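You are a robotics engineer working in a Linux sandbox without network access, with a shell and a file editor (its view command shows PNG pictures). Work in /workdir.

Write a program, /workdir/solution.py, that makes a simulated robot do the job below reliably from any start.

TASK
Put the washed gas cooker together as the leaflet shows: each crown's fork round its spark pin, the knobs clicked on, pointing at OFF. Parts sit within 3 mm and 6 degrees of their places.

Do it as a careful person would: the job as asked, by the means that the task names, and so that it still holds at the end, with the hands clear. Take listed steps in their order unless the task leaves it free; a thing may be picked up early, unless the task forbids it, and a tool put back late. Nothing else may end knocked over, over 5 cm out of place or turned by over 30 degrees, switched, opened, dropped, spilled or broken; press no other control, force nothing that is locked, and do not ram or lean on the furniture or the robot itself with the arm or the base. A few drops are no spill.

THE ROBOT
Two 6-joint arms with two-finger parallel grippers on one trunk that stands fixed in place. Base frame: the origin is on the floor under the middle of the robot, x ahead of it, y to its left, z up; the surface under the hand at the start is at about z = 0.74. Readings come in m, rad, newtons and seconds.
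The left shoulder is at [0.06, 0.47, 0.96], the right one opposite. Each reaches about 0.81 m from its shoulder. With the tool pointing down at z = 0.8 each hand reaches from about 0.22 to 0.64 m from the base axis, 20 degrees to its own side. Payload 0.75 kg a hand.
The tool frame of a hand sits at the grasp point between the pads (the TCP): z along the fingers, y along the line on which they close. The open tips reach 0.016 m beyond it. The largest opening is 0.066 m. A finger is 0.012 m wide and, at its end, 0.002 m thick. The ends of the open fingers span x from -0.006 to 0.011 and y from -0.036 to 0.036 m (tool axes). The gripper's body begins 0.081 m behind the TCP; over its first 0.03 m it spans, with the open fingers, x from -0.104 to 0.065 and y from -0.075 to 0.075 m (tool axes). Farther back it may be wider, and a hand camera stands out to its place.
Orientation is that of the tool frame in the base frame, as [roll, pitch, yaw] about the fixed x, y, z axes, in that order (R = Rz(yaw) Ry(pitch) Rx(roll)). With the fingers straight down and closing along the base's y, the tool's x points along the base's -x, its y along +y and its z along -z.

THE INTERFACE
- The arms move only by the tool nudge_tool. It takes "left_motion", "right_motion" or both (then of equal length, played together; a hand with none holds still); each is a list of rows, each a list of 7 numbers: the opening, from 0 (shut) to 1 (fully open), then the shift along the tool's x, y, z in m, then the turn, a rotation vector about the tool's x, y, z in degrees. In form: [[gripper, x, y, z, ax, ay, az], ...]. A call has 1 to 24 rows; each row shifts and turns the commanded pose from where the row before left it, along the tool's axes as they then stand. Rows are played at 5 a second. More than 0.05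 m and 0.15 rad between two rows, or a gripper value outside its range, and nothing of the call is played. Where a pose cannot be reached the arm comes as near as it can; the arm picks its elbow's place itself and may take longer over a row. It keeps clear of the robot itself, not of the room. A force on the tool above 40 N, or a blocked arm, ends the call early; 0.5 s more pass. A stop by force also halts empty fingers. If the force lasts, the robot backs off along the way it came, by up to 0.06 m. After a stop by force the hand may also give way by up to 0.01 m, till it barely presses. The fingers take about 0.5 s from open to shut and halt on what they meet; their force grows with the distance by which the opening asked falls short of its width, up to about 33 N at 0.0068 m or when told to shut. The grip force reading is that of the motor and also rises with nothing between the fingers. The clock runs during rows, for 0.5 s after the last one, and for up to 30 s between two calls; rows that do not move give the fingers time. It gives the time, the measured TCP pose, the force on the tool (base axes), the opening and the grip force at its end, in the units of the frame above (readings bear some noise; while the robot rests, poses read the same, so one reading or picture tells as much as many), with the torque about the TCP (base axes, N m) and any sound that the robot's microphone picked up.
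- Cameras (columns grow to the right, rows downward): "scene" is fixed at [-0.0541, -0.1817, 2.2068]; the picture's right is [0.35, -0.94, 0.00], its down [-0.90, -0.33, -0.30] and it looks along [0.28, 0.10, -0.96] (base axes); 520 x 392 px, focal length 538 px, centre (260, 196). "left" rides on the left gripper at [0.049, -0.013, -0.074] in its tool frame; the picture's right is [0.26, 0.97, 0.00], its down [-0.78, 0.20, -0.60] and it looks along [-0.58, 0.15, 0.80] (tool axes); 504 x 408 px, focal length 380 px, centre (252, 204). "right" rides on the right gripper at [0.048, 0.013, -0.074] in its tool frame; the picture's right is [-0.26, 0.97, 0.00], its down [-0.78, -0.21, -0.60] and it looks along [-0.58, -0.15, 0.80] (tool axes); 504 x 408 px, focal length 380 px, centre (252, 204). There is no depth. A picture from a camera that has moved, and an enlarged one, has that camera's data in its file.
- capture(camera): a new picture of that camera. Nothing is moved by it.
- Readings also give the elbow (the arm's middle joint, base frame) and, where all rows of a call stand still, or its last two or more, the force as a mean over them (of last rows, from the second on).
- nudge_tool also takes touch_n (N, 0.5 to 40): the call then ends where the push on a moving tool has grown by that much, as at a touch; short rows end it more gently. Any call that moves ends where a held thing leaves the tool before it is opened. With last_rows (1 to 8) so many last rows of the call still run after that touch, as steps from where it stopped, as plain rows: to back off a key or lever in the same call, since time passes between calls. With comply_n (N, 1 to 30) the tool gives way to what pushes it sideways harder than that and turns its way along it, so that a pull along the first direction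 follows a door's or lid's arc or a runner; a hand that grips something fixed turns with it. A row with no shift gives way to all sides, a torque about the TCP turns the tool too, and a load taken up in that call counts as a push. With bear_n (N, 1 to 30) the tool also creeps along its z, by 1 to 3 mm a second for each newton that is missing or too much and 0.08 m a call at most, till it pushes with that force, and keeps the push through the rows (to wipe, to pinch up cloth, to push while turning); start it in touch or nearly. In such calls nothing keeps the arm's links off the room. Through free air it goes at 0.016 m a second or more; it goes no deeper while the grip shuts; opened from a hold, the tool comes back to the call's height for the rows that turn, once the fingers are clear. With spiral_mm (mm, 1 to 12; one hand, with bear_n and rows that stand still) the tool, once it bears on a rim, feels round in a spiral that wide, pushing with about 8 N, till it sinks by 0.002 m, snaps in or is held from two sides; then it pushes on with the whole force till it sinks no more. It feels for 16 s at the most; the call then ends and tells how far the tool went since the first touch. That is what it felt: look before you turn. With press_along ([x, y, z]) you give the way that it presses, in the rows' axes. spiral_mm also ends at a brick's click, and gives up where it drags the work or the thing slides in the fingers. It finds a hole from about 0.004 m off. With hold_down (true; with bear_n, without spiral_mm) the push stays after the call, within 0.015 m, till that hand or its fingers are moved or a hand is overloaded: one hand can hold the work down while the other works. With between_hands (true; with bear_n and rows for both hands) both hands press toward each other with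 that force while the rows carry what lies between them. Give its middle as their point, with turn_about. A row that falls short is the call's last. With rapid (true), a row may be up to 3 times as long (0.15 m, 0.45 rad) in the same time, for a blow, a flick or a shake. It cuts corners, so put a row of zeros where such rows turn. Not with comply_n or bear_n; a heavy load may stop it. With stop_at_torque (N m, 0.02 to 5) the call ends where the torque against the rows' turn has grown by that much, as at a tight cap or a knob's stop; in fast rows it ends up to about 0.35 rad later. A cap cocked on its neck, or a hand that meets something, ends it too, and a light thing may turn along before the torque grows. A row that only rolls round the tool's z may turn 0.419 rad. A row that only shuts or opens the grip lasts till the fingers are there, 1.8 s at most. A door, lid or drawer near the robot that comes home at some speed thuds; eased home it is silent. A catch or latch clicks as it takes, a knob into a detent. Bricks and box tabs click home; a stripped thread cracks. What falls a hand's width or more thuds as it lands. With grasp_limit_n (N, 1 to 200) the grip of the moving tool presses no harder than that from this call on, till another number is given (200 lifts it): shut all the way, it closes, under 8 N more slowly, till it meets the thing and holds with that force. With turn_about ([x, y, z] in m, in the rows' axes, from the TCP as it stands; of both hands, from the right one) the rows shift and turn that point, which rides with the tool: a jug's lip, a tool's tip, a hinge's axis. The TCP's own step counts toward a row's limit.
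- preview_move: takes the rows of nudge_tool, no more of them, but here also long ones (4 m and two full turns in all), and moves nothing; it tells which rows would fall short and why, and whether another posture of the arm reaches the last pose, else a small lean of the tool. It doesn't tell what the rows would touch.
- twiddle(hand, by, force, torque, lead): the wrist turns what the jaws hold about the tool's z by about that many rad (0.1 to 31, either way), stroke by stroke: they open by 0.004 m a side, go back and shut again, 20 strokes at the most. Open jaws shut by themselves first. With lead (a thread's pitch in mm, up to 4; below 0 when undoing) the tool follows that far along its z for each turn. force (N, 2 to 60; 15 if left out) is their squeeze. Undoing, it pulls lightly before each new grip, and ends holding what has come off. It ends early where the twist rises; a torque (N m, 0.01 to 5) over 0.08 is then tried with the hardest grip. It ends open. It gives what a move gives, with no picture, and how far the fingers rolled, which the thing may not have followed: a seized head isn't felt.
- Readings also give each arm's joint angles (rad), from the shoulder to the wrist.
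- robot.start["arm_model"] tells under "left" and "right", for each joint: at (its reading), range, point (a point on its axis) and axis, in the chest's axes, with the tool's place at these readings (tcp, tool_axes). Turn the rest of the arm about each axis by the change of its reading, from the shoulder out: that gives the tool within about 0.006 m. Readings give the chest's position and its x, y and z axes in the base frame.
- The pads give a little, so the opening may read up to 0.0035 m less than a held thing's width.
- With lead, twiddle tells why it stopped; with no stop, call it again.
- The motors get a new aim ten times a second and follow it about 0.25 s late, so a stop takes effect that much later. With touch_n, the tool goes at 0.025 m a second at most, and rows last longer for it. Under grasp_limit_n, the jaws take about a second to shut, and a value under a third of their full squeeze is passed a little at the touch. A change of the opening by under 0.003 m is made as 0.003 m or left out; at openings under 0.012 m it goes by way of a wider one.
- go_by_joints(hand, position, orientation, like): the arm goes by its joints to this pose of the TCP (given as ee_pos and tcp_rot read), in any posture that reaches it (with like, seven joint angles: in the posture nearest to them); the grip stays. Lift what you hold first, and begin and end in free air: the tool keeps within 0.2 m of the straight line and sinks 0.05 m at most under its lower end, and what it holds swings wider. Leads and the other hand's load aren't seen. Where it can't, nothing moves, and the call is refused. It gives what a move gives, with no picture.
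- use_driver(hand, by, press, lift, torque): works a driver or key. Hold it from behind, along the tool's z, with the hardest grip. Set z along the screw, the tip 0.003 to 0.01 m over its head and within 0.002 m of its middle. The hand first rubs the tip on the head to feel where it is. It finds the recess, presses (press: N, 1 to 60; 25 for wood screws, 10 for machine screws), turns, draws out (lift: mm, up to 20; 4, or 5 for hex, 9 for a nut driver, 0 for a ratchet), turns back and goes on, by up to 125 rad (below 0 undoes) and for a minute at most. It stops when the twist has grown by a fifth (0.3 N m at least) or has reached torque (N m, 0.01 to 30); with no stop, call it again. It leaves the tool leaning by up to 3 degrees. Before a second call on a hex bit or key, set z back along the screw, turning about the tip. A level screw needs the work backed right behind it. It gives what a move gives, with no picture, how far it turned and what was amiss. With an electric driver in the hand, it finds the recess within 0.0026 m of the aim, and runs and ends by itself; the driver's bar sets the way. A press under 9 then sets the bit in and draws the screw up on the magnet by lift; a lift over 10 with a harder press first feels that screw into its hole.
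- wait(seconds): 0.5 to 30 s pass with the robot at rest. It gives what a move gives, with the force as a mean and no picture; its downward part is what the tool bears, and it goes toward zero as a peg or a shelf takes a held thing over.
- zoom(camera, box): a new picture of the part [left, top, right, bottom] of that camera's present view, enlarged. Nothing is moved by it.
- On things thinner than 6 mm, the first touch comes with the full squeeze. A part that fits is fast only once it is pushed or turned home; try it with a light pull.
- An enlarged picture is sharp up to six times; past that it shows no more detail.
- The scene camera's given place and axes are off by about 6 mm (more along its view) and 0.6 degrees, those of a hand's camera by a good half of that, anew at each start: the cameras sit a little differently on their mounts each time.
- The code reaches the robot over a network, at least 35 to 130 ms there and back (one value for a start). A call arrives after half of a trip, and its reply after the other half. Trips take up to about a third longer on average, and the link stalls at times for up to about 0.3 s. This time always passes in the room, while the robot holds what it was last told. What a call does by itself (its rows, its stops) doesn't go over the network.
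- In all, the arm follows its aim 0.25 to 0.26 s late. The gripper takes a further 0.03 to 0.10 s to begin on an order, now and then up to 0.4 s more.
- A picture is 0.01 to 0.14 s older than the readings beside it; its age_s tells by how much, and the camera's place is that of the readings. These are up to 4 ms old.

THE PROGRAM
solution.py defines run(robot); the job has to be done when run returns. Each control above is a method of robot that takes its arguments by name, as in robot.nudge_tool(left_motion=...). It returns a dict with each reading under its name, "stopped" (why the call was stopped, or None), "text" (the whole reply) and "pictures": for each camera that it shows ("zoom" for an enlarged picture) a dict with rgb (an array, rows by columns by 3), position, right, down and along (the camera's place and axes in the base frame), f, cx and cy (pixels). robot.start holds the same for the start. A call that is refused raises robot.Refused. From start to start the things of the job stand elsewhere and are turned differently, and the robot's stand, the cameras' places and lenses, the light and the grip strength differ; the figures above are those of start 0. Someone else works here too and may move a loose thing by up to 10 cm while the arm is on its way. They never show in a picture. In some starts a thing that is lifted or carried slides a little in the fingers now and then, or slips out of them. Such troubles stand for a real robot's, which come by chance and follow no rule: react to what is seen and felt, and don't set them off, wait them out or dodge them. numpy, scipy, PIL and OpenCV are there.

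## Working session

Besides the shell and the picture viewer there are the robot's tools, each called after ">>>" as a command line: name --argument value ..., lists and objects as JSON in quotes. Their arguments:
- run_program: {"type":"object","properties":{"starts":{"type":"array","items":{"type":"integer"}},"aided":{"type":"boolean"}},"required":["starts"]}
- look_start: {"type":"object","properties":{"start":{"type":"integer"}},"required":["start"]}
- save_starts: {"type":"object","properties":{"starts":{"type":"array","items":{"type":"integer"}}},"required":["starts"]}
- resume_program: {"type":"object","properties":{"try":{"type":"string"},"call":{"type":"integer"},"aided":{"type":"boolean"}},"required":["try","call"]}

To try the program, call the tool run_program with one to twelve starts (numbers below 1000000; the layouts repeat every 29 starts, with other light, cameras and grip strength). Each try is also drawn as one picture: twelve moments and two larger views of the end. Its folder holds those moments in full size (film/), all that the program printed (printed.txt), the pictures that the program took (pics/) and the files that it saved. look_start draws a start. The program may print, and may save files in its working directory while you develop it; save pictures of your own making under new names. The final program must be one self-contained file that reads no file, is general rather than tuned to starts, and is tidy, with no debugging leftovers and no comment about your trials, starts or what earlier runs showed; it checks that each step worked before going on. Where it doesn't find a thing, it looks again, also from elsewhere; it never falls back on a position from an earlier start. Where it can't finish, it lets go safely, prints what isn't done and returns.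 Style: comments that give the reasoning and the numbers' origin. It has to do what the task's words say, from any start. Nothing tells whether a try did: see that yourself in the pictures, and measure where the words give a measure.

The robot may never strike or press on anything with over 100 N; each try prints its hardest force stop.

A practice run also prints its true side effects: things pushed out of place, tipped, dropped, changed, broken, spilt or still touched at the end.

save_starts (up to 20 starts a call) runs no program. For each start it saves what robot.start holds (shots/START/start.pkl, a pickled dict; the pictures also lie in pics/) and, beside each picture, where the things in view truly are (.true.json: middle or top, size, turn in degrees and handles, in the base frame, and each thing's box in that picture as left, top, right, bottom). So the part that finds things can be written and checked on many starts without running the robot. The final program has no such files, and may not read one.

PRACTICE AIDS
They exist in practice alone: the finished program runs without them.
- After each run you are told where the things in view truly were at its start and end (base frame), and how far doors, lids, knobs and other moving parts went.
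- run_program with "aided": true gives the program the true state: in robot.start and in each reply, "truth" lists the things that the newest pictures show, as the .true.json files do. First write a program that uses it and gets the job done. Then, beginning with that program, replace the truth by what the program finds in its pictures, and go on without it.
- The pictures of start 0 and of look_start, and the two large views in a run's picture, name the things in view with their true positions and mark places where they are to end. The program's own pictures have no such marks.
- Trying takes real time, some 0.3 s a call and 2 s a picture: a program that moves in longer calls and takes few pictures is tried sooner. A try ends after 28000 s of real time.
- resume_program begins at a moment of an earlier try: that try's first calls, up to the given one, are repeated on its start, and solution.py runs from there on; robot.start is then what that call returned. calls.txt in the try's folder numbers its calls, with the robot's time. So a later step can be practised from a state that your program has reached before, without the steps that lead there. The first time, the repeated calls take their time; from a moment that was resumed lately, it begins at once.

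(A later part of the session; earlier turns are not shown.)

```bash
cd /workdir/dev; cat src/70_job.py
```

```text
# ---------------------------------------------------------------- the job

# Views of the cooker that tell an arm's errors apart: how far to the arm's own side of the
# cooker's middle, from how far, and the hand's turn and lean in degrees.
CALIBRATION_VIEWS = ((0.12, 0.2, 0, -10), (0.15, 0.14, 0, 0), (0.15, 0.14, -80, 0),
                     (0.15, 0.14, 80, 0), (0.0, 0.14, 0, 20), (0.08, 0.12, -30, 0))
# A hand's camera takes in some 25 by 15 cm from 22 cm away.
SEARCH_PLACES = [np.array(place) for place in itertools.product((0.25, 0.39, 0.53, 0.67), np.arange(-0.6, 0.61, 0.2))]
# Three parts take up to a dozen moves and looks; the rest is for trouble.
MOVES_PER_STEP, TROUBLES_PER_PART = 40, 8


class Job:
    def __init__(self, robot):
        self.hands = [Hand(robot, side) for side in ("left", "right")]
        self.mishaps = (Trouble, robot.Refused)
        self.scene, self.calibration = Scene(robot), Calibration(self.hands)
        self.parts = ([kind(size) for kind in (Crown, Cap) for size in SIZES]
                      + [kind() for kind in (Support, Knob) for _ in BURNERS])
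        self.room = Room(self.calibration, self.parts)
        for hand in self.hands:
            hand.room = self.room

    def park(self, but=None):
        for hand in self.hands:
            if hand is not but:
                hand.park()

    def calibration_views(self, hand):
        self.park(but=hand)
        views = []
        for aside, distance, turn, lean in CALIBRATION_VIEWS:
            aim = apply(self.room.cooker, (-30 * MM, 0, 0))
            aim[1] = np.clip(aim[1] - hand.sign * aside, -0.3, 0.3)
            pose = hand.overlook(aim, distance, turn * DEG, lean * DEG)
            if pose is not None:
                hand.travel(pose)
                views.append(hand.picture())
        mounts = [find_mount(hand, view) for view in views]
        say('  mounts', [(round(m.share, 2), (m.pose[:3, 3] / MM).round(1).tolist()) for m in mounts])  #DBG
        hand.mount = max(mounts, key=lambda fit: fit.hits).pose
        return [hand.prepared(view) for view in views]

    def calibrate(self, scout):
        """Find the cooker with `scout`, the fixed camera or a hand, and calibrate all three by it."""
        for hand in self.hands:
            hand.settle()
        self.park()
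        self.calibration.restart(scout.find_cooker())
        self.park()
        self.scene.map(self.room)
        views = [(hand, k, view) for hand in self.hands for k, view in enumerate(self.calibration_views(hand))]
        for hand, k, view in views:
            self.calibration.update(hand, view, cooker_outline(self.room.sizes), wide=k < 4)
        # Each burner has the socket whose rims fit best, and no two are alike.
        hits = np.array([[sum(view.fit(lambda eye: joined(socket_edges(y, size, eye)), self.room.cooker,
                                       [0.5 * MM] * 3 + [1e-4] * 3, reaches=(3, 2, 2)).hits for _, _, view in views)
                          for size in SIZES] for y in BURNERS])
        order = max(itertools.permutations(range(3)), key=lambda order: hits[range(3), order].sum())
        self.room.sizes = [SIZES[k] for k in order]
        # A second pass starts near the answer, and has the sockets to go by.
        self.calibration.forget()
        fits = [self.calibration.update(hand, view, cooker_outline(self.room.sizes)) for hand, _, view in views]
        say('  sizes', self.room.sizes, hits.round().tolist(), [round(f.share, 2) for f in fits])  #DBG
        if sum(fit.good for fit in fits) <= len(fits) / 2:
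            raise Trouble("the hands do not see the cooker where it seemed to be")
        self.calibration.anchor()
        self.park()
        self.scene.align(self.room)

    def survey(self):
        """With the fixed camera, see which parts have left their places, and look for those."""
        self.park()
        candidates = self.scene.map(self.room)

        def is_at(part, place, is_ring):
            return part.pose is not None and isinstance(part, Support) == is_ring and norm(part.pose[:2, 3] - place) < 25 * MM

        for part in self.parts:
            if part.pose is not None and not self.room.on_cooker(part.pose[:3, 3]):
                if not any(is_at(part, *candidate) for candidate in candidates):
                    part.lose()
        for place, is_ring in candidates:
            missing = [part for part in self.parts if part.pose is None and isinstance(part, Support) == is_ring]
            if missing and not any(is_at(part, place, is_ring) for part in self.parts):
                guess = level((*place, self.room.floor(place)))
                view = self.scene.zoom(guess, 85 * MM)
                keep('zoom', view, guess)  #DBG
                self.identify(view, guess, missing, STANDING * (1, 1, 0.2, 0.2, 0.2, 1))

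    def identify(self, view, guess, missing, spread):
        """If one of the missing parts shows near a guessed pose, enter it there."""
        free = view.free.copy()
        if not self.room.on_cooker(guess[:3, 3]):
            view.hide(apply(self.room.cooker, COOKER_BOX))
        fits = {part: part.locate(view, guess, 12 * MM, spread) for part in {part.name: part for part in missing}.values()}
        say('  blob', guess[:2, 3] / MM, [(p.name[0] + p.name[-3:], round(f.share, 2), round(f.merit)) for p, f in fits.items()])  #DBG
        part = max(fits, key=lambda part: fits[part].merit)
        if fits[part].merit > 10:
            part.pose = fits[part].pose
            note('seen', part, fits[part], guess, view)  #DBG
        view.free, view.fields = free, {}

    def visit(self, place, distance, turn=0.0):
        """Bring the nearer hand's camera over a place. Returns that hand, or None if it cannot get there."""
        aim = np.r_[place, self.room.floor(place)]
        hand = min(self.hands, key=lambda hand: norm(aim - hand.shoulder))
        pose = hand.overlook(aim, distance, turn)
        if pose is None:
            return None
        self.park(but=hand)
        hand.grip, hand.opening = 1.0, FULL_OPENING
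        hand.travel(pose)
        return hand

    def search(self, part):
        """Look for a part with the hands' cameras, first where it was last seen."""
        last = part.last_seen[:2] if part.last_seen is not None else self.room.cooker[:2, 3]
        for place in [last] + sorted(SEARCH_PLACES, key=lambda place: norm(place - last)):
            hand = self.visit(place, 0.18)
            if hand is None:
                continue
            view = hand.look()
            self.room.hide_parts(view)
            keep('search', view, part.name)  #DBG
            for guess in likely_poses(view, part, self.room):
                self.identify(view, guess, [each for each in self.parts if each.pose is None and each is not part] + [part], ANYHOW)
                if part.pose is not None:
                    return
        raise Trouble("it was not found")

    def assign(self, part):
        """Crowns and caps go by size. Supports and knobs go where they have least far to go."""
        def home(y):
            return level((STEM_X * isinstance(part, Knob), y, part.rise))

        def cost(each, y):
            far = norm((self.room.cooker @ home(y) - each.pose)[:2, 3]) if each.pose is not None else 1.0
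            return far ** 2 - (far < each.radius + 10 * MM)

        if part.size:
            part.home = home(BURNERS[self.room.sizes.index(part.size)])
        else:
            parts = [each for each in self.parts if each.name == part.name]
            order = min(itertools.permutations(BURNERS), key=lambda order: sum(map(cost, parts, order)))
            part.home = home(order[parts.index(part)])
        if isinstance(part, Cap):
            # The crown's play in its socket is about as large as the error in measuring it.
            crown = next(each for each in self.parts if isinstance(each, Crown) and each.size == part.size)
            part.home[:2, 3] = (part.home + inv(self.room.cooker) @ crown.pose)[:2, 3] / 2

    def advance(self, part):
        """Take a part one move nearer to its seat."""
        if part.pose is None:
            self.search(part)
        self.assign(part)
        move, final = plan(self.room, self.hands, part)
        hand, thing, grip = move.arm, move.part, move.grip
        say(part.name, hand.side, 'final' if final else 'relay', f'cost {move.cost:.1f} lean {np.arccos(-move.grasp[2, 2]) / DEG:.0f} grip {[*thing.grips, *thing.shoves].index(move.grip)} t={hand.reply["time"]:.0f}', 'RAKE' * (thing is not part))  #DBG
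        self.park(but=hand)
        hand.opening = grip.opening or FULL_OPENING
        hand.grip = hand.opening / FULL_OPENING
        expected, aimed, measured = thing.pose, thing.pose @ move.grasp, thing.measured
        hand.go_to_view(aimed)
        hand.find(thing, 20 * MM)
        # A plan made on a rough sighting is made anew; if it turns out much otherwise, so is the view.
        if not measured or norm((thing.pose - expected)[:2, 3]) > 10 * MM or abs(thing.turn_from(expected, thing.pose)) > 8 * DEG:
            move, final = plan(self.room, self.hands, part)
            change = to_twist(inv(aimed) @ move.part.pose @ move.grasp)
            say('  anew', move.arm.side, final, f'cost {move.cost:.1f} lean {np.arccos(-move.grasp[2, 2]) / DEG:.0f}', norm(change[3:]) / DEG)  #DBG
            if move.arm is not hand or move.grip is not grip or norm(change[:3]) > 12 * MM or norm(change[3:]) > 16 * DEG:
                return
        if grip in part.shoves:
            hand.shove(part, move)
            hand.find(part, 20 * MM)
            return
        hand.take(thing, move)
        if thing is not part:
            hand.rake(part, move)
        elif not final:
            hand.set_down(move.target)
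            hand.find(part, 12 * MM)
        else:
            hand.seat(move)
            if not part.seated:
                self.confirm(part)

    def confirm(self, part):
        """Look at a part on its seat again. Only what looks amiss from two sides is taken up anew."""
        for turn in (0.0, -50 * DEG):
            hand = self.visit(self.room.seat(part)[:2, 3], 0.14, turn)
            if hand:
                hand.check(part)
            if part.seated:
                break

    def recover(self, part):
        """Free the hands, and look afresh for the part that gave trouble."""
        for hand in self.hands:
            hand.empty()
        self.park()
        part.lose()
        # A second trouble may come from the fixed camera's mistake.
        if part.troubles % 2:
            self.survey()

    def step(self, parts):
        """Seat some parts, then confirm each, as a later move may have knocked it. Returns whether they all sit."""
        def urgency(part):
            return (1, part.pose[1, 3]) if part.seated else (0, part.troubles // 3)

        sure, troubled = [], None
        for _ in range(MOVES_PER_STEP):
            waiting = [part for part in parts if part not in sure and part.troubles < TROUBLES_PER_PART]
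            if not waiting:
                break
            part = troubled or min(waiting, key=urgency)
            try:
                if troubled:
                    self.recover(part)
                    troubled = None
                elif part.seated:
                    self.confirm(part)
                    sure += [part] if part.seated else []
                else:
                    sure = []
                    self.advance(part)
            except self.mishaps as trouble:
                print(f"{part.name}: {trouble}")
                say('TROUBLE', part.name, trouble)  #DBG
                troubled = part
                part.troubles += 1
                part.shunned += [hand.pose for hand in self.hands if not hand.parked]
        return len(sure) == len(parts)

    def finish(self):
        """Leave the hands empty and clear, and tell what is not done."""
        for attempt in range(3):
            with contextlib.suppress(*self.mishaps):
                for hand in self.hands:
                    hand.empty()
                self.park()
                break
        for part in self.parts:
            if not part.seated:
                print(f"Not done: a {part.name} is not on its seat.")

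    def run(self):
        for scout in (self.scene, *self.hands, self.scene):
            try:
                self.calibrate(scout)
                self.survey()
            except self.mishaps as trouble:
                print(trouble)
                continue
            # The leaflet's four steps, and a last look at all that the caps do not cover.
            all(self.step(self.parts[first:last]) for first, last in ((0, 3), (3, 6), (6, 9), (9, 12), (3, 12)))
            break
        self.finish()


def run(robot):
    Job(robot).run()
```

```bash
cd /workdir/dev; cat src/00_head.py src/60_hand.py
```

```text
"""Put the washed gas cooker together: crowns, caps, pot supports, then knobs.

The fixed camera finds the cooker and the parts. Each hand's camera is then
calibrated against its own fingers and against the cooker, because the joint
readings are degrees off. Every part is measured before the grasp, in the hand
and on its seat by fitting a model of its edges to the picture. A part that one
arm cannot carry to its seat with a nearly upright hand is first set down where
that arm, or the other one, can take it well.

Lengths are in metres, angles in radians, poses are 4 x 4 matrices in the base
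frame unless their name says otherwise.
"""
import collections
import contextlib
import itertools

import cv2
import numpy as np
from scipy.spatial.transform import Rotation

MM = 0.001
DEG = np.pi / 180
UP = np.array([0.0, 0.0, 1.0])


class Trouble(Exception):
    """A step did not work out; the caller looks again and retries."""


# ---------------------------------------------------------------- poses

def rot_y(a):
    c, s = np.cos(a), np.sin(a)
    return np.array([[c, 0, s], [0, 1, 0], [-s, 0, c]])


def rot_z(a):
    c, s = np.cos(a), np.sin(a)
    return np.array([[c, -s, 0], [s, c, 0], [0, 0, 1]])


def frame(position=(0, 0, 0), axes=np.eye(3)):
    pose = np.eye(4)
    pose[:3, :3], pose[:3, 3] = axes, position
    return pose


def level(position=(0, 0, 0), yaw=0.0):
    return frame(position, rot_z(yaw))


def inv(pose):
    return frame(-pose[:3, :3].T @ pose[:3, 3], pose[:3, :3].T)


def apply(pose, points):
    return np.asarray(points) @ pose[:3, :3].T + pose[:3, 3]


def from_twist(twist):
    """Pose from six numbers: a shift and a rotation vector."""
    return frame(twist[:3], cv2.Rodrigues(np.array(twist[3:], float))[0])


def to_twist(pose):
    return np.r_[pose[:3, 3], Rotation.from_matrix(pose[:3, :3]).as_rotvec()]


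def shifted(pose, shift):
    return frame(pose[:3, 3] + shift, pose[:3, :3])


def blend(a, b, share):
    return a @ from_twist(share * to_twist(inv(a) @ b))


def spread_at(pose, deviations):
    """The covariance, in a thing's own frame, of errors in the frame in which it has this pose."""
    errors = np.array([to_twist(inv(pose) @ from_twist(1e-5 * axis) @ pose) / 1e-5 for axis in np.eye(6)]).T * deviations
    return errors @ errors.T


def yaw_of(pose):
    return np.arctan2(pose[1, 0] - pose[0, 1], pose[0, 0] + pose[1, 1])


def tilt_of(pose):
    return np.arccos(np.clip(pose[2, 2], -1, 1))


def wrap(angle, period=2 * np.pi):
    return (angle + period / 2) % period - period / 2


def norm(vector):
    return float(np.linalg.norm(vector))


def unit(vectors):
    return vectors / (np.linalg.norm(vectors, axis=-1, keepdims=True) + 1e-12)


def hand_axes(heading, lean):
    """Fingers down, then leant toward `heading`, the way the hand's camera looks.

    The fingers always close along a level line."""
    return rot_z(heading) @ rot_y(-lean) @ np.diag([-1.0, 1.0, -1.0])


# ---------------------------------------------------------------- taking and putting

# On its way the hand trails and cuts corners by up to 2 cm. Carrying no higher keeps a fall short.
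CLEARANCE, BERTH = 35 * MM, 30 * MM
# From here in the grasp's frame the camera sees a part whole, beyond the fingertips.
VIEWPOINT = frame((10 * MM, 0, -55 * MM))
# How far a part may be from where it is expected: standing on a flat top, and lying anyhow.
STANDING = np.r_[5 * MM, 5 * MM, 2 * MM, 0.5 * DEG, 0.5 * DEG, 5 * DEG]
ANYHOW = np.r_[5 * MM, 5 * MM, 5 * MM, 8 * DEG, 8 * DEG, 8 * DEG]


class Hand(Arm):
    """An arm at work in the room. `part` is what it holds, and `held` that part's pose in the hand."""

    def __init__(self, robot, side):
        super().__init__(robot, side)
        self.room, self.part, self.held, self.parked = None, None, None, False
        self.opening, self.cooker = FULL_OPENING, None

    def travel(self, goal):
        """Take the hand to a pose: straight up, over what stands between, and straight down."""
        if self.parked:
            self.settle()
        points = self.hull(self.width)
        if self.part:
            points = np.vstack([points, apply(self.held, self.part.corners)])
        poses = self.path(goal, 40 * MM)
        lifts = CLEARANCE - self.room.headroom(np.array([apply(pose, points) for pose in poses]), BERTH, self.part)
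        # The arm trails by more than a row, so it rises two rows early and sinks two rows late.
        over = [shifted(pose, UP * max(0, *lifts[max(0, k - 2):k + 3])) for k, pose in enumerate(poses)]
        self.parked = False
        self.follow(over[:1] * 2 + over + over[-1:] * 2 + [goal])

    def park(self):
        if not self.parked:
            self.travel(self.actual(self.forward(PARKED)))
            self.parked = True

    def overlook(self, aim, distance, turn=0.0, lean=0.0):
        """A pose from which the camera shows a place, leaning as much more as the arm needs; or None."""
        heading = np.arctan2(*(aim - self.shoulder)[1::-1]) + self.sign * turn
        for more in np.arange(0, 45, 5) * DEG:
            axes = hand_axes(heading, lean + more)
            pose = frame(aim - axes @ (-0.3 * distance, 0, distance - 30 * MM), axes)
            if np.isfinite(self.strain(pose)) and self.room.headroom(apply(pose, self.hull(FULL_OPENING)), BERTH) > 30 * MM:
                return pose
        return None

    def find_cooker(self):
        """Look for the cooker from so high that the middle of the table is in one picture."""
        self.travel(self.overlook(np.array([0.4, -self.sign * 0.1, self.room.table]), 0.45))
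        keep('scout', self.look())  #DBG
        return cooker_in(self.look())

    def go_to_view(self, grasp):
        """Drawing back along the fingers, as far as the room demands, keeps the part in the picture."""
        for back in np.arange(0, 121, 5) * MM:
            pose = grasp @ VIEWPOINT @ frame((0, 0, -back))
            if self.room.headroom(apply(pose, self.hull(self.opening)), 12 * MM) > 20 * MM:
                break
        self.travel(pose)

    def find(self, part, reach):
        """Measure a part that lies within `reach` of where it is thought to be."""
        view = self.look()
        standing, tilted = (part.locate(view, guess, reach, spread, trusted=True) for guess, spread in (
            (level(part.pose[:3, 3], yaw_of(part.pose)), STANDING), (part.pose, ANYHOW)))
        # With its tilt left free a model always fits a little better.
        found = tilted if tilted.hits > 1.2 * standing.hits else standing
        note('find' if found is standing else 'findT', part, found, part.pose, view)  #DBG
        if found.share < part.plain:
            raise Trouble("it is not where it was")
        turn = yaw_of(part.pose) + part.turn_from(part.pose, found.pose) - yaw_of(found.pose)
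        part.pose, part.measured = found.pose @ level(yaw=turn), True

    def reach(self, part, move):
        """Come down to a part that has just been measured."""
        grasp = level(part.pose[:3, 3], yaw_of(part.pose)) @ move.grasp
        for height in (35 * MM, 20 * MM):
            self.steer(shifted(grasp, UP * height))
        short = self.descend(TIP, apply(grasp, TIP), 0.0, 1.5 * MM)
        say('  at grasp', T6(inv(grasp) @ self.pose), 'tip', (apply(self.pose, TIP) - apply(grasp, TIP)) / MM, self.force)  #DBG
        if short > 4 * MM:
            raise Trouble("the hand came down on something")

    def shove(self, part, move):
        """Shove a part along with shut fingers. The soft waist trails, so the way is made up bit by bit."""
        self.set_grip(0)
        self.reach(part, move)
        end = apply(move.target @ move.grasp, TIP)
        for step in range(6):
            lack = end - apply(self.pose, TIP)
            say('    shove', lack / MM, self.force)  #DBG
            if norm(lack) > 3 * MM:
                self.turn_joints(self.level_turns(TIP, unit(lack) * min(norm(lack), 12 * MM)))
        part.pose = move.target
        self.rise()
        self.let_go()

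    def rake(self, part, move):
        """Put the held ring round a part, draw it along just over the table, and put the ring away."""
        stroke, shift = move.draw
        self.lower(move.target, 2 * MM)
        self.follow([shifted(self.pose, stroke * share) for share in np.linspace(0, 1, 13)[1:]])
        say('  raked', T6(inv(shifted(move.target, stroke)) @ self.pose @ self.held), self.force)  #DBG
        part.pose, part.measured = shifted(part.pose, shift), False
        self.rise()
        self.empty()

    def take(self, part, move):
        """Close on a part and lift it a little."""
        self.reach(part, move)
        # Closing centres it and sets it square to the pads; shift and swing along them remain.
        off = to_twist(frame(-TIP) @ inv(self.pose) @ part.pose @ move.grasp @ frame(TIP)) * (1, 0, 1, 0, 1, 0)
        # Tips that bear on something (friction reads up to 9 N) would scrape over it.
        if self.force[2] > 9:
            self.settle()
        self.set_grip(0)
        say('  width', round(self.width / MM, 1), move.grip.width / MM)  #DBG
        # The pads give by up to 3.5 mm.
        if not move.grip.width - 3.7 * MM < self.width < move.grip.width + 3 * MM:
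            raise Trouble("the fingers did not close on it")
        self.part, self.held = part, frame(TIP) @ from_twist(off) @ frame(-TIP) @ inv(move.grasp)
        self.rise()
        self.look_at_load()

    def rise(self):
        self.follow([shifted(self.pose, UP * height) for height in np.arange(3, 34, 10) * MM])

    def look_at_load(self):
        """Measure the part in the fingers. Returns the view, with that part masked out."""
        part, view = self.part, self.look()
        camera, view.camera = view.camera, self.mount
        # It may have slid or swung between the pads.
        guesses = [frame(TIP + (x, 0, z), rot_y(swing)) @ frame(-TIP) @ self.held for swing in np.arange(-24, 25, 4) * DEG
                   for x in np.arange(-8, 8.1) * MM for z in np.arange(-10, 10.1, 2) * MM]
        play = np.r_[2 * MM, part.askew * 40 * MM, 2 * MM, part.askew, 3 * DEG, part.askew]
        stayed, *slid = (view.fit(part.outline, start, spread_at(frame(-TIP) @ start, play)) for start in (
            self.held, *(guesses[k] for k in np.argsort(-view.match(part.outline, guesses, 2.0))[:3])))
        # Some pose always fits a little better by chance, so the farther it is, the better it has to fit.
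        found = max(stayed, *slid, key=lambda fit: fit.hits / (1 + (fit is not stayed) * (
            0.1 + 0.6 * norm(to_twist(inv(self.held) @ fit.pose)[3:]))))
        note('held', part, found, self.held, view)  #DBG
        if found.share < 0.7 * part.plain:
            raise Trouble("it is not seen in the fingers")
        self.held = found.pose
        for hull in part.hulls:
            view.hide(apply(self.held, hull))
        view.camera = camera
        return view

    def sight_cooker(self, view, without):
        """If the cooker shows in a view, note its pose as this arm has to reckon it just now."""
        self.room.hide_parts(view, [without])
        found = self.room.calibration.update(self, view, cooker_outline(self.room.sizes))
        cooker = self.actual(view.reading) @ self.mount @ inv(view.camera) @ self.room.cooker
        note('cooker', None, Fit(self.room.cooker, 0, found.hits, found.share), cooker, view, cooker_outline(self.room.sizes))  #DBG
        if found.good:
            self.cooker = cooker

    def bring(self, target, height):
        """Hold the part level, `height` over a pose."""
        self.steer(shifted(target, UP * height) @ inv(self.held), self.held[:3, 3])

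    def let_go(self):
        """Open, and draw back to where the part can be seen."""
        if self.part:
            self.part.pose, self.part = self.pose @ self.held, None
        grasp = self.pose
        self.settle()
        self.set_grip(self.opening)
        say('  opened', (self.pose - grasp)[:3, 3] / MM)  #DBG
        self.rise()
        self.go_to_view(grasp)

    def lower(self, target, end):
        """Take the part to a pose, and down until it is `end` over it or touches."""
        self.travel(shifted(target, UP * 40 * MM) @ inv(self.held))
        self.bring(target, 20 * MM)
        if self.descend(self.held[:3, 3], target[:3, 3], end, 4 * MM) > 10 * MM:
            raise Trouble("it cannot be set down here")

    def set_down(self, target):
        self.lower(target, -3 * MM)
        self.let_go()

    def empty(self):
        """After trouble: put down what is still in the fingers, and get clear."""
        def cost(target):
            pose = target @ inv(self.held)
            return self.strain(pose) + 5 * (self.room.headroom(apply(pose, hull), 8 * MM, self.part) < 0)

        hull = self.hull(self.opening)
        spots = self.room.spots(self.part, [self.shoulder], self.pose[:3, 3]) if self.part else []
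        while spots and self.part and self.width > 2 * MM:
            target = min((level(spots[0], yaw) for yaw in HEADINGS), key=cost)
            spots = spots[1:]
            if np.isfinite(cost(target)):
                with contextlib.suppress(Trouble):
                    return self.set_down(target)
        if not self.parked:
            self.let_go()

    def seat(self, move):
        """Put the part on its seat, guided by the cooker as it shows round the part, and check it."""
        part, self.cooker = self.part, self.room.cooker
        home = part.home @ level(yaw=yaw_of(move.target) - yaw_of(self.cooker))
        self.travel(shifted(move.target, UP * (part.sink + 35 * MM)) @ inv(self.held) @ frame((-part.peek, 0, 0)))
        for attempt in range(2):
            self.sight_cooker(self.look_at_load(), part)
            if self.stretch(self.cooker @ home @ inv(self.held)) > STRETCH:
                raise Trouble("it has swung in the fingers too far to reach its seat")
            for height in (22 * MM, 14 * MM):
                self.bring(self.cooker @ home, part.sink + height)
            self.descend(self.held[:3, 3], apply(self.cooker @ home, UP * part.sink), 9 * MM, 2 * MM)
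            self.sight_cooker(self.look_at_load(), part)
            say('  hover', T6(inv(self.cooker @ home) @ self.pose @ self.held))  #DBG
            if norm(to_twist(inv(self.cooker @ home) @ self.pose @ self.held)[3:]) > 3 * DEG:
                self.bring(self.cooker @ home, part.sink + 12 * MM)
            self.heard = ""
            if self.insert(self.cooker @ home):
                break
            self.rise()
        else:
            raise Trouble("it does not go into its seat")
        if isinstance(part, Knob):
            part.clicked = self.click()
        say('  end', T6(inv(self.cooker @ home) @ self.pose @ self.held))  #DBG
        self.let_go()
        part.seatings += 1
        self.check(part)

    def insert(self, target):
        """Let the part down to its target. Returns whether it has found the way in."""
        def off():
            return (self.pose @ self.held - target)[:3, 3]

        # Places and heights are good to 2 or 3 mm.
        part, mouth = self.part, apply(target, UP * self.part.sink)
        self.descend(self.held[:3, 3], mouth, 2 * MM, 0.7 * MM)
        say('  mouth', T6(inv(target) @ self.pose @ self.held))  #DBG
        if norm(off()[:2]) > 6 * MM:
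            return False
        if isinstance(part, Support):
            # It finds its own way down the dish's slope.
            self.descend(self.held[:3, 3], mouth, -part.sink, 2 * MM)
            return True
        # The others have under 1 mm of play. They feel for it in growing circles, with the command
        # kept up to 7 mm below them. That presses with 9 N at most; at 20 N they would no longer slide.
        lead = min(7 * MM, 9.0 * self.slopes(self.held[:3, 3])[2, 1] ** 2 / STIFFNESS[1])
        commanded = self.pose[2, 3]
        for turn in range(9):
            down = max(0, commanded - self.pose[2, 3] + lead)
            self.stir(self.held[:3, 3], (3 + turn) * MM, down)
            commanded -= down
            say('    stir', T6(inv(target) @ self.pose @ self.held), self.force)  #DBG
            if turn in (3, 6) and off()[2] > 0.6 * part.sink:
                # It may have slid in the fingers, and be in already.
                self.look_at_load()
            if off()[2] < 0.6 * part.sink:
                break
        else:
            return False
        for step in range(4):
            if off()[2] > 2 * MM and self.force[2] < 9:
                self.move([shifted(self.command, -UP * min(off()[2], 4 * MM))])
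                say('    sink', T6(inv(target) @ self.pose @ self.held), self.force)  #DBG
        return max(norm(off()[:2]), off()[2]) < 5.6 * MM

    def click(self):
        """Press ever harder until a snap is heard. Such a fit takes up to 25 N, and friction adds to the reading."""
        self.settle()
        for step in range(14):
            if "snap" not in self.heard and norm(self.force) < 34:
                self.push(self.held[:3, 3], 4.0)
                say('  press', self.force, (self.pose @ self.held)[:3, 3] / MM, self.heard)  #DBG
        self.settle()
        return "snap" in self.heard

    def check(self, part):
        """Measure a part against the cooker, and note whether it sits on its seat."""
        view, seat = self.look(), self.room.seat(part)
        seat = seat @ level(yaw=yaw_of(part.pose) - yaw_of(seat) - part.turn_from(seat, part.pose))
        found = max(view.fit(part.outline, seat, ANYHOW), part.locate(view, part.pose, 4 * MM, ANYHOW),
                    key=lambda fit: fit.hits)
        note('check', part, found, part.pose, view)  #DBG
        part.seated = False
        if found.share > part.plain:
            part.pose, in_view = found.pose, inv(view.camera) @ found.pose
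            self.sight_cooker(view, None)
            # Blur narrows it, so that it may seem up to 3 % too far; but it cannot lie below its seat.
            ray = view.camera[:3, :3] @ in_view[:3, 3]
            sunk = np.clip((seat - view.camera @ in_view)[2, 3] / -ray[2], 0, 0.03)
            part.pose = shifted(view.camera @ in_view, -sunk * ray)
            part.seated = part.sits_on(self.room.seat(part))
```

```bash
cd /workdir/dev; cat src/30_things.py src/32_parts.py
```

```text
# ---------------------------------------------------------------- the things

# All sizes were measured in pictures from several sides.
FULL_OPENING = 66 * MM
# A finger: its inner face narrows to a 10 mm edge, 16.5 mm beyond the TCP.
TIP = np.array([2.9, 0, 16.5]) * MM
FINGER = np.array([[7.8, 0, 16.5], [-2.0, 0, 16.5], [-18.6, 4.5, -30],
                   [7.8, 2.1, 16.5], [17.2, 22.2, -30]]) * MM
FINGER_BLADE = np.vstack([FINGER, np.array([[-18.6, 22.2, -30], [17.2, 4.5, -30]]) * MM])
# A box round the root of a finger, which hides much when the fingers are near each other.
FINGER_ROOT = np.array([[x, y, z] for x in (-24, 21) for y in (3, 27) for z in (-27, -60)]) * MM
FINGER_SKIN = np.array([FINGER_BLADE[tip] + (FINGER_BLADE[root] - FINGER_BLADE[tip]) * back / 46.5
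                        for tip, root in ((0, 6), (1, 2), (3, 4), (1, 5)) for back in (0, 3, 7, 12, 19, 27, 36, 46.5)])
# Its heel bulges out toward the camera.
FINGER_HEEL = np.array([(x, y, z) for x, z in ((26, -36), (30, -44), (24, -53), (-22, -40), (-24, -50)) for y in (5, 25)]) * MM
# The fingers' rails, the box that sticks out opposite the camera, and the camera in its own frame.
HAND_BODY = np.array([(x, y, z) for xs, ys in (((-22, 22), range(-75, 76, 25)), ((-104, -80, -55), (-24, 0, 24)))
                      for x in xs for y in ys for z in (-81, -111)]) * MM
CAMERA_BOX = np.array(list(itertools.product((-9, 9), (-9, 9), (0, -12)))) * MM

# The cooker's frame lies on its top under the middle burner; x points from the
# knobs to the burners, which is also the way to OFF and to the spark pins.
COOKER_HEIGHT = 58 * MM
COOKER_FRONT, COOKER_BACK, COOKER_SIDE, COOKER_BEVEL = -130.7 * MM, 85 * MM, 250.5 * MM, 4 * MM
COOKER_BOX = np.array(list(itertools.product((COOKER_FRONT, COOKER_BACK), (-COOKER_SIDE, COOKER_SIDE), (-COOKER_HEIGHT, 0))))
BURNERS = (166.7 * MM, 0.0, -166.7 * MM)
DISH_FOOT, DISH_TOP, DISH_HEIGHT = 54.15 * MM, 50.5 * MM, 5.75 * MM
SOCKET_HEIGHT = 15.6 * MM
STEM_X, STEM_RADIUS, STEM_HEIGHT = -105.1 * MM, 2.9 * MM, 13 * MM
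SIZES = ("small", "medium", "large")
SOCKET = dict(zip(SIZES, np.array([15.7, 17.3, 18.8]) * MM))
BORE = dict(zip(SIZES, np.array([8.7, 10.25, 11.8]) * MM))
PIN_X = dict(zip(SIZES, np.array([27.2, 31.3, 35.4]) * MM))
PIN_HEIGHT = 29 * MM
RING_BORE = 54.8 * MM
# The gas inlet sticks out at the back: x, y, radius and top of a cylinder round it.
INLET = (95 * MM, 190 * MM, 15 * MM, -15 * MM)


def finger_points(points, opening):
    return [(points + [0, opening / 2, 0]) * [1, side, 1] for side in (1, -1)]


def finger_outline(opening):
    edges = []
    for near, far, root, outer, outer_root in finger_points(FINGER, opening):
        edges += [line(near + 0.1 * (far - near), far + 0.1 * (near - far), 10),
                  line(far + 0.03 * (root - far), far + 0.8 * (root - far), 24),
                  line(outer + 0.03 * (outer_root - outer), outer + 0.55 * (outer_root - outer), 24)]
    return lambda eye: joined(edges)


def socket_edges(y, size, eye):
    return [circle((0, y, SOCKET_HEIGHT), SOCKET[size], 36),
            circle((0, y, SOCKET_HEIGHT), BORE[size], 24),
            circle((0, y, DISH_HEIGHT), SOCKET[size], 36, eye, 0.25)]


def cooker_outline(sizes):
    """`sizes` names each burner's socket, or holds None where it is unknown or covered."""
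    def outline(eye):
        edges = []
        for y, size in zip(BURNERS, sizes):
            edges += [circle((0, y, 0), DISH_FOOT, 90, eye, 0.25, (DISH_FOOT - DISH_TOP) / DISH_HEIGHT),
                      circle((0, y, DISH_HEIGHT), DISH_TOP, 90),
                      circle((STEM_X, y, STEM_HEIGHT), STEM_RADIUS, 16)]
            edges += rod((STEM_X, y, 2 * MM), (STEM_X, y, STEM_HEIGHT - MM), STEM_RADIUS, 8, eye)
            edges += socket_edges(y, size, eye) if size else []
        # The top's rounded edges are sharp only where they stand against the table.
        b = COOKER_BEVEL
        corners = np.array([(COOKER_BACK - b, COOKER_SIDE - b, -b), (COOKER_BACK - b, b - COOKER_SIDE, -b),
                            (COOKER_FRONT + b, b - COOKER_SIDE, -b), (COOKER_FRONT + b, COOKER_SIDE - b, -b)])
        for start, end in zip(corners, np.roll(corners, -1, 0)):
            out = np.cross(UP, unit(end - start))
            if (eye - start) @ out < 0:
                sides = rod(start, end, b, int(norm(end - start) / (5 * MM)), eye)
                edges.append(max(sides, key=lambda side: side[0][0] @ out))
        return joined(edges)
    return outline


class Grip:
    """A way to take a part; sizes are given in mm. The fingers open by `spare` more than `width`,
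    and close with their tips `height` over its foot and `back` from its axis. Leaning, their edge
    dips at its rear end, so they go up and ahead by `lift` times the lean's sine.
    A grip with a `cost` is the less sure one; a `makeshift` is good for fetching but not for seating.
    With no width, the shut fingers come down `aside` of the part, to shove it."""

    def __init__(self, width, height, lift=0.0, back=0.0, aside=0.0, spare=18.0, headings=None, cost=0.0, makeshift=False):
        self.width, self.height, self.lift, self.back, self.aside = np.array([width, height, lift, back, aside]) * MM
        self.opening = min(FULL_OPENING, self.width + spare * MM) if width else 0.0
        self.headings, self.cost, self.makeshift = headings, cost, makeshift

    def pose(self, heading, lean):
        """The hand's pose in the part's frame."""
        axes, lift = hand_axes(heading, lean), self.lift * np.sin(lean)
        return frame(rot_z(heading) @ (lift - self.back, self.aside, self.height + lift) - axes @ TIP, axes)


def shoves(radius, height):
    """Ways to shove a round part, from its side or from more behind; the shut tips reach 4 mm from their middle."""
    return [Grip(0, height, lift=2.5, back=(radius + 7) * np.cos(angle), aside=(radius + 7) * np.sin(angle))
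            for angle in np.array([-85, -72, -60, -45, 45, 60, 72, 85]) * DEG]


class Part:
    """A loose part. Its frame lies at the middle of its foot, with x along the fork
    or the knob's mark. The first `round_solids` of its solids look alike at any yaw.

    period     the yaw after which it repeats itself, 0 if it is round
    rise       the height of its foot over the cooker's top when it is seated
    sink       how far it goes down from first meeting its seat until it is home
    foot       the radius that it stands on
    easy_lean  the hand's lean up to which it is seated without trouble
    plain      the share of its outline that must fit for it to count as seen
    askew      how far it may sit rolled or turned between the pads
    peek       how far beyond its seat it is first held, for the camera to see that seat
    slack      the yaw from its seat that is accepted: 6 degrees less the measuring error
    """
    size, period, round_solids, easy_lean, shoves = None, 2 * np.pi, 1, 30 * DEG, ()
    plain, askew, peek, slack = 0.4, 3 * DEG, 0.0, 4.5 * DEG

    def __init__(self):
        self.pose, self.last_seen, self.home = None, None, None
        self.measured, self.seated = False, False
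        self.seatings, self.troubles, self.shunned = 0, 0, []
        self.outline = solid_outline(self.solids)
        self.hulls = [hull for solid in self.solids for hull in solid.hulls()]
        self.corners = np.vstack(self.hulls)
        self.radius, self.height = np.hypot(*self.corners[:, :2].T).max(), self.corners[:, 2].max()
        self.name = f"{self.size} {self.kind}" if self.size else self.kind

    def lose(self):
        if self.pose is not None:
            self.last_seen, self.pose, self.measured, self.seated = self.pose[:3, 3], None, False, False

    def posts(self):
        """Upright cylinders (x, y, radius, top) that enclose the part."""
        return np.array([[*self.pose[:2, 3], self.radius, apply(self.pose, self.corners)[:, 2].max()]])

    def in_the_way(self, points):
        """Whether points of the hand (last axis but one) would meet the part where they should not."""
        return np.zeros(points.shape[:-2], bool)

    def locate(self, view, guess, reach, spread, trusted=False):
        """Find the part, at any yaw, within `reach` of a guessed pose. A `trusted` guess
        keeps its yaw unless the part has been moved or plainly shows another."""
        scale = view.scale(guess)
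        blur = max(1.0, round(0.7 * MM * scale))
        centred = solid_outline(self.solids[:self.round_solids])
        guesses = grid(guess, reach, blur / scale)
        pose = guesses[view.match(centred, guesses, blur).argmax()]
        pose = view.fit(centred, pose, spread, reaches=(4, 3, 2)).pose
        if self.period:
            keys = solid_outline(self.solids[self.round_solids:], self.solids[:self.round_solids])
            turns = np.arange(0, self.period, 3 * DEG)
            # A few points of a mostly hidden fork match well by chance, so their number counts too.
            scores = np.array([view.match(keys, [each], blur)[0] * np.sqrt(len(keys(inv(each)[:3] @ view.camera[:, 3])[0]))
                               for each in (pose @ level(yaw=turn) for turn in turns)])
            # A plain fork scores about 2; where it is hidden or faint, lettering can score 1 more than it.
            if trusted and norm((pose - guess)[:2, 3]) < 12 * MM:
                scores += 1.3 * np.exp(-0.5 * (wrap(turns, self.period) / (15 * DEG)) ** 2)
            pose = pose @ level(yaw=turns[np.argmax(scores)])
        return view.fit(self.outline, self.right_way_round(view, pose), spread)

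    def right_way_round(self, view, pose):
        return pose

    def sits_on(self, seat):
        """Once down, a part is held within 1 mm; caught on a rim it is 4 mm aside or up, or tilts by 7 degrees or more."""
        off = inv(seat) @ self.pose
        say('  OFF SEAT', T6(off)[:5], self.turn_from(seat, self.pose) / DEG)  #DBG
        return self.within_limits(norm(off[:2, 3]) / (2.7 * MM), off[2, 3] / (3.5 * MM), tilt_of(off) / (4.5 * DEG),
                                  self.turn_from(seat, self.pose) / self.slack)

    def within_limits(self, *shares):
        """A small fault that stays the same however often the part is seated lies in the measuring."""
        return max(np.abs(shares)) < np.clip(0.8 + 0.2 * self.seatings, 1, 1.6)

    def turn_from(self, a, b):
        """The least yaw that takes the part from one pose to looking as in another."""
        return wrap(yaw_of(b) - yaw_of(a), self.period) if self.period else 0.0


class Crown(Part):
    kind, round_solids = "crown", 2
    # Round the pin the fork has under 6 degrees of play; beside it, it would be over 15 off.
    slack = 9 * DEG
    # It has nearly the colour of the cooker's top.
    plain = 0.3
    # Its 9 mm spigot goes into the socket.
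    sink, rise = 9 * MM, 7.6 * MM

    def __init__(self, size):
        radius, hole = {"small": (21, 5.8), "medium": (25, 7.3), "large": (29, 8.8)}[size]
        self.size, self.foot = size, BORE[size]
        self.solids = [Drum(radius - 0.45, 14, 21, radius - 8.2, crease=True), Drum(radius, 9, 14, hole, crease=True),
                       Block((radius - 1, 4.2, 9), (radius + 11, 7.2, 14), 0.5, step=1.2),
                       Block((radius - 1, -7.2, 9), (radius + 11, -4.2, 14), 0.5, step=1.2)]
        # Along its whole wall, which leaves room to slide; or else higher up, at worst just over the fork.
        self.grips = [Grip(2 * radius, 6, lift=3), Grip(2 * radius, 11, cost=1),
                      Grip(2 * radius, 15.5, lift=5, cost=4, makeshift=True)]
        self.shoves = shoves(radius, 10)
        super().__init__()

    def posts(self):
        body, fork = self.solids[1].radius, apply(self.pose, (self.radius - 6 * MM, 0, 14 * MM))
        return np.array([[*self.pose[:2, 3], body, super().posts()[0, 3]], [*fork[:2], 9.5 * MM, fork[2]]])

    def in_the_way(self, points):
        x, y, z = np.moveaxis(points, -1, 0)
        return ((x > 0) & (x < self.radius + 2 * MM) & (abs(y) < 8.5 * MM) & (z < 15 * MM)).any(-1)


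class Cap(Part):
    kind, period = "cap", 0
    # Its spigot goes into the recess in the crown's top.
    sink, rise = 7.5 * MM, 21.1 * MM

    def __init__(self, size):
        radius = {"small": 21.5, "medium": 25.5, "large": 29.5}[size]
        self.size, self.foot = size, (radius - 9.5) * MM
        self.solids = [Drum(radius, 6.5, 11, bevel=0.7)]
        self.grips = [Grip(2 * radius, 3.5, lift=2.5), Grip(2 * radius, 3.5, lift=2.5, spare=8, cost=2, makeshift=True)]
        self.shoves = shoves(radius, 4.5)
        super().__init__()


class Support(Part):
    kind, period, foot, easy_lean, askew = "pot support", np.pi / 2, 60 * MM, 25 * DEG, 0.5 * DEG
    # Its ring goes round the dish, with the prongs on the diagonals as in the leaflet.
    sink, rise = DISH_HEIGHT, 1 * MM
    solids = [Drum(59.6, 0, 11, RING_BORE / MM, 0.3, crease=True),
              *(Block(low, (64, 2.25, 45), 1.1, yaw * DEG, 3.7, crease=True) for yaw in (45, 135, 225, 315)
                for low in ((55.5, -2.25, 1), (34.2, -2.25, 39)))]
    # By the inner end of the nearest prong, as close to its middle as can be.
    grips = [Grip(4.5, 32, back=42, headings=(45, 135, 225, 315))]


class Knob(Part):
    kind, foot, easy_lean, peek = "knob", 16 * MM, 15 * DEG, 18 * MM
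    sink, rise = 13 * MM, 2.5 * MM
    solids = [Drum(16, 0, 12, bevel=0.7, crease=True), Block((-15.2, -5.7, 12), (15.2, 5.7, 25.5), 2.3, step=1.5),
              Block((2.3, -1.25, 25.5), (13.4, 1.25, 25.9), step=1.0)]
    # By its ridge, just over the disc, which then bears the push onto the stem; the fingers open
    # too little to get beside the disc. Or else by the disc.
    grips = [Grip(11.4, 14, lift=3, spare=14, headings=(0, 180)), Grip(32, 3.5, lift=2.5, cost=0.5, makeshift=True)]
    shoves, clicked = shoves(16, 5), False

    def sits_on(self, seat):
        """A knob that has clicked is on its stem, so it only has to be still there and point at OFF."""
        say('  OFF SEAT', T6(inv(seat) @ self.pose))  #DBG
        return self.clicked and self.within_limits(norm((self.pose - seat)[:3, 3]) / (8 * MM),
                                                   self.turn_from(seat, self.pose) / self.slack)

    def right_way_round(self, view, pose):
        mark = line((4 * MM, 0, 26 * MM), (12 * MM, 0, 26 * MM), 9)[0]
        return max((pose, pose @ level(yaw=np.pi)), key=lambda each: view.brightness(apply(each, mark)))
```

```bash
cd /workdir/dev; cat t62.py; cat dbg.py | head -80; python t62.py 039 | tail -30
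```

```text
from off import *
import re,collections,sys
rows=collections.defaultdict(list)
Z=dict(crown=.815,cap=.826,support=.821,knob=.813)
for d in sorted(sum((glob.glob(f'/workdir/runs/{r}_start*') for r in sys.argv[1:]),[])):
    run=d.split('/')[-1]; N,K=kept(run); L=open(d+'/log.txt').read().split('\n')
    for i,l in enumerate(L):
        if 'OFF SEAT' not in l: continue
        m=re.search(r'\[(\d+)/c\d+\] check',L[i-2])
        if not m: continue
        n=int(m[1]); tag,name,pose,prior,v,tr=N[n]
        if tag!="check": continue
        kind=name.split()[-1]
        off=np.array(re.sub(r'[\[\]]',' ',l.split('SEAT')[1]).split(),float)
        ray=unit(v['camera'][:3,3]-pose[:3,3]); dist=norm(v['camera'][:3,3]-pose[:3,3])
        c=[x for x in tr or [] if kind in x['name'] and np.linalg.norm(np.array(x['centre'][:2])-pose[:2,3])<.02]
        ok=abs(c[0]['centre'][2]-Z[kind])<.0012 and c[0]['tilt']<2 if c else None
        cy=np.radians([x for x in tr if 'cooker' in x['name']][0]['yaw']+90) if tr and any('cooker' in x['name'] for x in tr) else 0
        r=rot_z(cy).T@ray; o=off[:3]+r/r[2]*np.clip(-off[2],0,6)
        rows[kind].append((run,n,ok,dist,off,o))
for k,R in rows.items():
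    for nm,sel in (('near',[r for r in R if r[2] and r[3]<.19]),('far',[r for r in R if r[2] and r[3]>=.19])):
        a=np.array([[np.hypot(*r[4][:2]),r[4][2],np.hypot(*r[5][:2]),np.hypot(*r[4][3:5]),abs(r[4][5])] for r in sel])
        if len(a): print(k,nm,len(a),'lat,z,lat2,tilt,yaw: min/50/95/max',np.percentile(a,[0,50,95,100],axis=0).T.round(1).tolist())
    for r in R:
        if r[2] is False: print('   NOT SEATED',r[0],r[1],k,r[4])
        elif k!='knob' and (np.hypot(*r[5][:2])>2.7 or r[5][2]>3.5 or np.hypot(*r[4][3:5])>4.5): print('   false',r[0],r[1],k,r[2],r[4],r[5].round(1))
# ---- dev harness
import re as _re, pickle, time as _time, os as _os, traceback as _tb
np.set_printoptions(linewidth=250,suppress=True,precision=1)
_LOG=open('log.txt','w'); _KEEP=[]; _N=[0]; _R=[None]
def T6(p): return to_twist(p)*[1e3,1e3,1e3,57.3,57.3,57.3]
def say(*a):
    print(_re.sub(r"np.float64\((.*?)\)",r"\1"," ".join(str(round(x,2) if isinstance(x,float) else x) for x in a)),file=_LOG,flush=True)
def keep(tag,*a):
    _KEEP.append((tag,[dict(rgb=x.rgb,f=x.f,centre=x.centre,camera=x.camera,given=x.given,free=np.packbits(x.free),reading=getattr(x,'reading',None)) if isinstance(x,View) else x for x in a]))
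def note(tag,part,found,prior,view,outline=None):
    _N[0]+=1; outline=outline or part.outline
    say(f'  [{_N[0]}/c{_R[0].n}] {tag} {part.name if part else ""} share {found.share:.2f} hits {found.hits:.0f}',T6(inv(prior)@found.pose))
    a=(255*(view.rgb[:,:,::-1]/255.)**.6).astype(np.uint8); a=np.ascontiguousarray(a); a[view.free==0]//=np.array([1,1,2],np.uint8)
    P,_=outline(apply(inv(found.pose),view.camera[:3,3])); uv=view.pixels(apply(found.pose,P))
    for u in np.round(uv[view.is_free(uv)]).astype(int): a[u[1],u[0]]=(0,0,255)
    cv2.putText(a,f'{_N[0]} {tag} {found.share:.2f}',(5,15),0,0.5,(0,0,255),1); cv2.imwrite(f'o{_N[0]:03d}.jpg',a,[1,93])
    keep(tag,_N[0],part.name if part else None,found.pose,prior,view,_R[0].truth)
class Spy:
    def __init__(s,r): s.r=r; s.start=r.start; s.Refused=r.Refused; s.n=0; s.truth=None; _R[0]=s
    def __getattr__(s,name):
        def f(**k):
            s.n+=1; o=getattr(s.r,name)(**k); s.truth=o.get('truth',s.truth)
            if o.get('stopped'): say('   STOP',s.n,o['stopped'],o.get('time'))
            if 'out of reach' in o.get('text',''): say('   REACH',s.n,[l for l in o['text'].split('\n') if 'out of reach' in l][0][:200])
            if o.get('heard'): say('   HEARD',s.n,repr(o.get('heard')))
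            return o
        return f
_run=run
def run(robot):
    t=_time.time()
    try: _run(Spy(robot))
    except Exception:
        say(_tb.format_exc()); print(_tb.format_exc()[-600:])
    say('calls',_R[0].n,'real',round(_time.time()-t))
    pickle.dump(_KEEP,open('keep.pkl','wb'))
crown near 36 lat,z,lat2,tilt,yaw: min/50/95/max [[0.1, 0.7, 1.0, 1.4], [0.0, 0.0, 0.3, 0.6], [0.1, 0.7, 1.0, 1.4], [0.0, 0.9, 2.3, 2.8], [0.1, 0.9, 2.1, 18.3]]
crown far 37 lat,z,lat2,tilt,yaw: min/50/95/max [[0.1, 0.8, 1.4, 1.7], [0.0, 0.0, 1.1, 1.3], [0.1, 0.8, 1.4, 1.7], [0.2, 0.9, 1.7, 2.6], [0.1, 1.0, 2.2, 5.0]]
cap near 73 lat,z,lat2,tilt,yaw: min/50/95/max [[0.1, 1.1, 2.0, 3.5], [0.0, 0.0, 0.9, 1.2], [0.1, 1.1, 2.0, 3.5], [0.5, 1.6, 3.6, 4.5], [0.0, 0.0, 0.0, 0.0]]
cap far 36 lat,z,lat2,tilt,yaw: min/50/95/max [[0.1, 1.1, 1.8, 2.1], [0.0, 0.3, 1.3, 1.5], [0.1, 1.1, 1.8, 2.1], [0.2, 1.4, 2.4, 3.0], [0.0, 0.0, 0.0, 0.0]]
   false 039_start78 62 cap True [-0.5 -1.7  0.  -2.5 -3.8  0. ] [-0.5 -1.7  0. ]
   false 039_start78 152 cap True [-1.1 -3.3  0.9 -2.4 -1.6  0. ] [-1.1 -3.3  0.9]
support far 109 lat,z,lat2,tilt,yaw: min/50/95/max [[0.1, 1.1, 2.1, 2.4], [0.0, 0.6, 1.5, 4.1], [0.1, 1.1, 2.1, 2.4], [0.2, 0.5, 0.9, 5.3], [0.0, 0.3, 0.8, 1.1]]
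   false 039_start57 96 support True [-1.6   1.2   4.1   5.3  -0.7   0.06] [-1.6  1.2  4.1]
knob near 37 lat,z,lat2,tilt,yaw: min/50/95/max [[0.1, 0.9, 1.7, 1.8], [0.0, 0.2, 2.2, 2.4], [0.1, 0.9, 1.7, 1.8], [0.1, 1.0, 2.0, 3.2], [0.0, 1.2, 2.9, 3.1]]
knob far 75 lat,z,lat2,tilt,yaw: min/50/95/max [[0.1, 0.9, 1.7, 4.2], [0.0, 0.1, 3.0, 4.1], [0.1, 0.9, 1.7, 4.2], [0.1, 1.1, 4.3, 6.3], [0.0, 1.3, 3.7, 5.4]]
```

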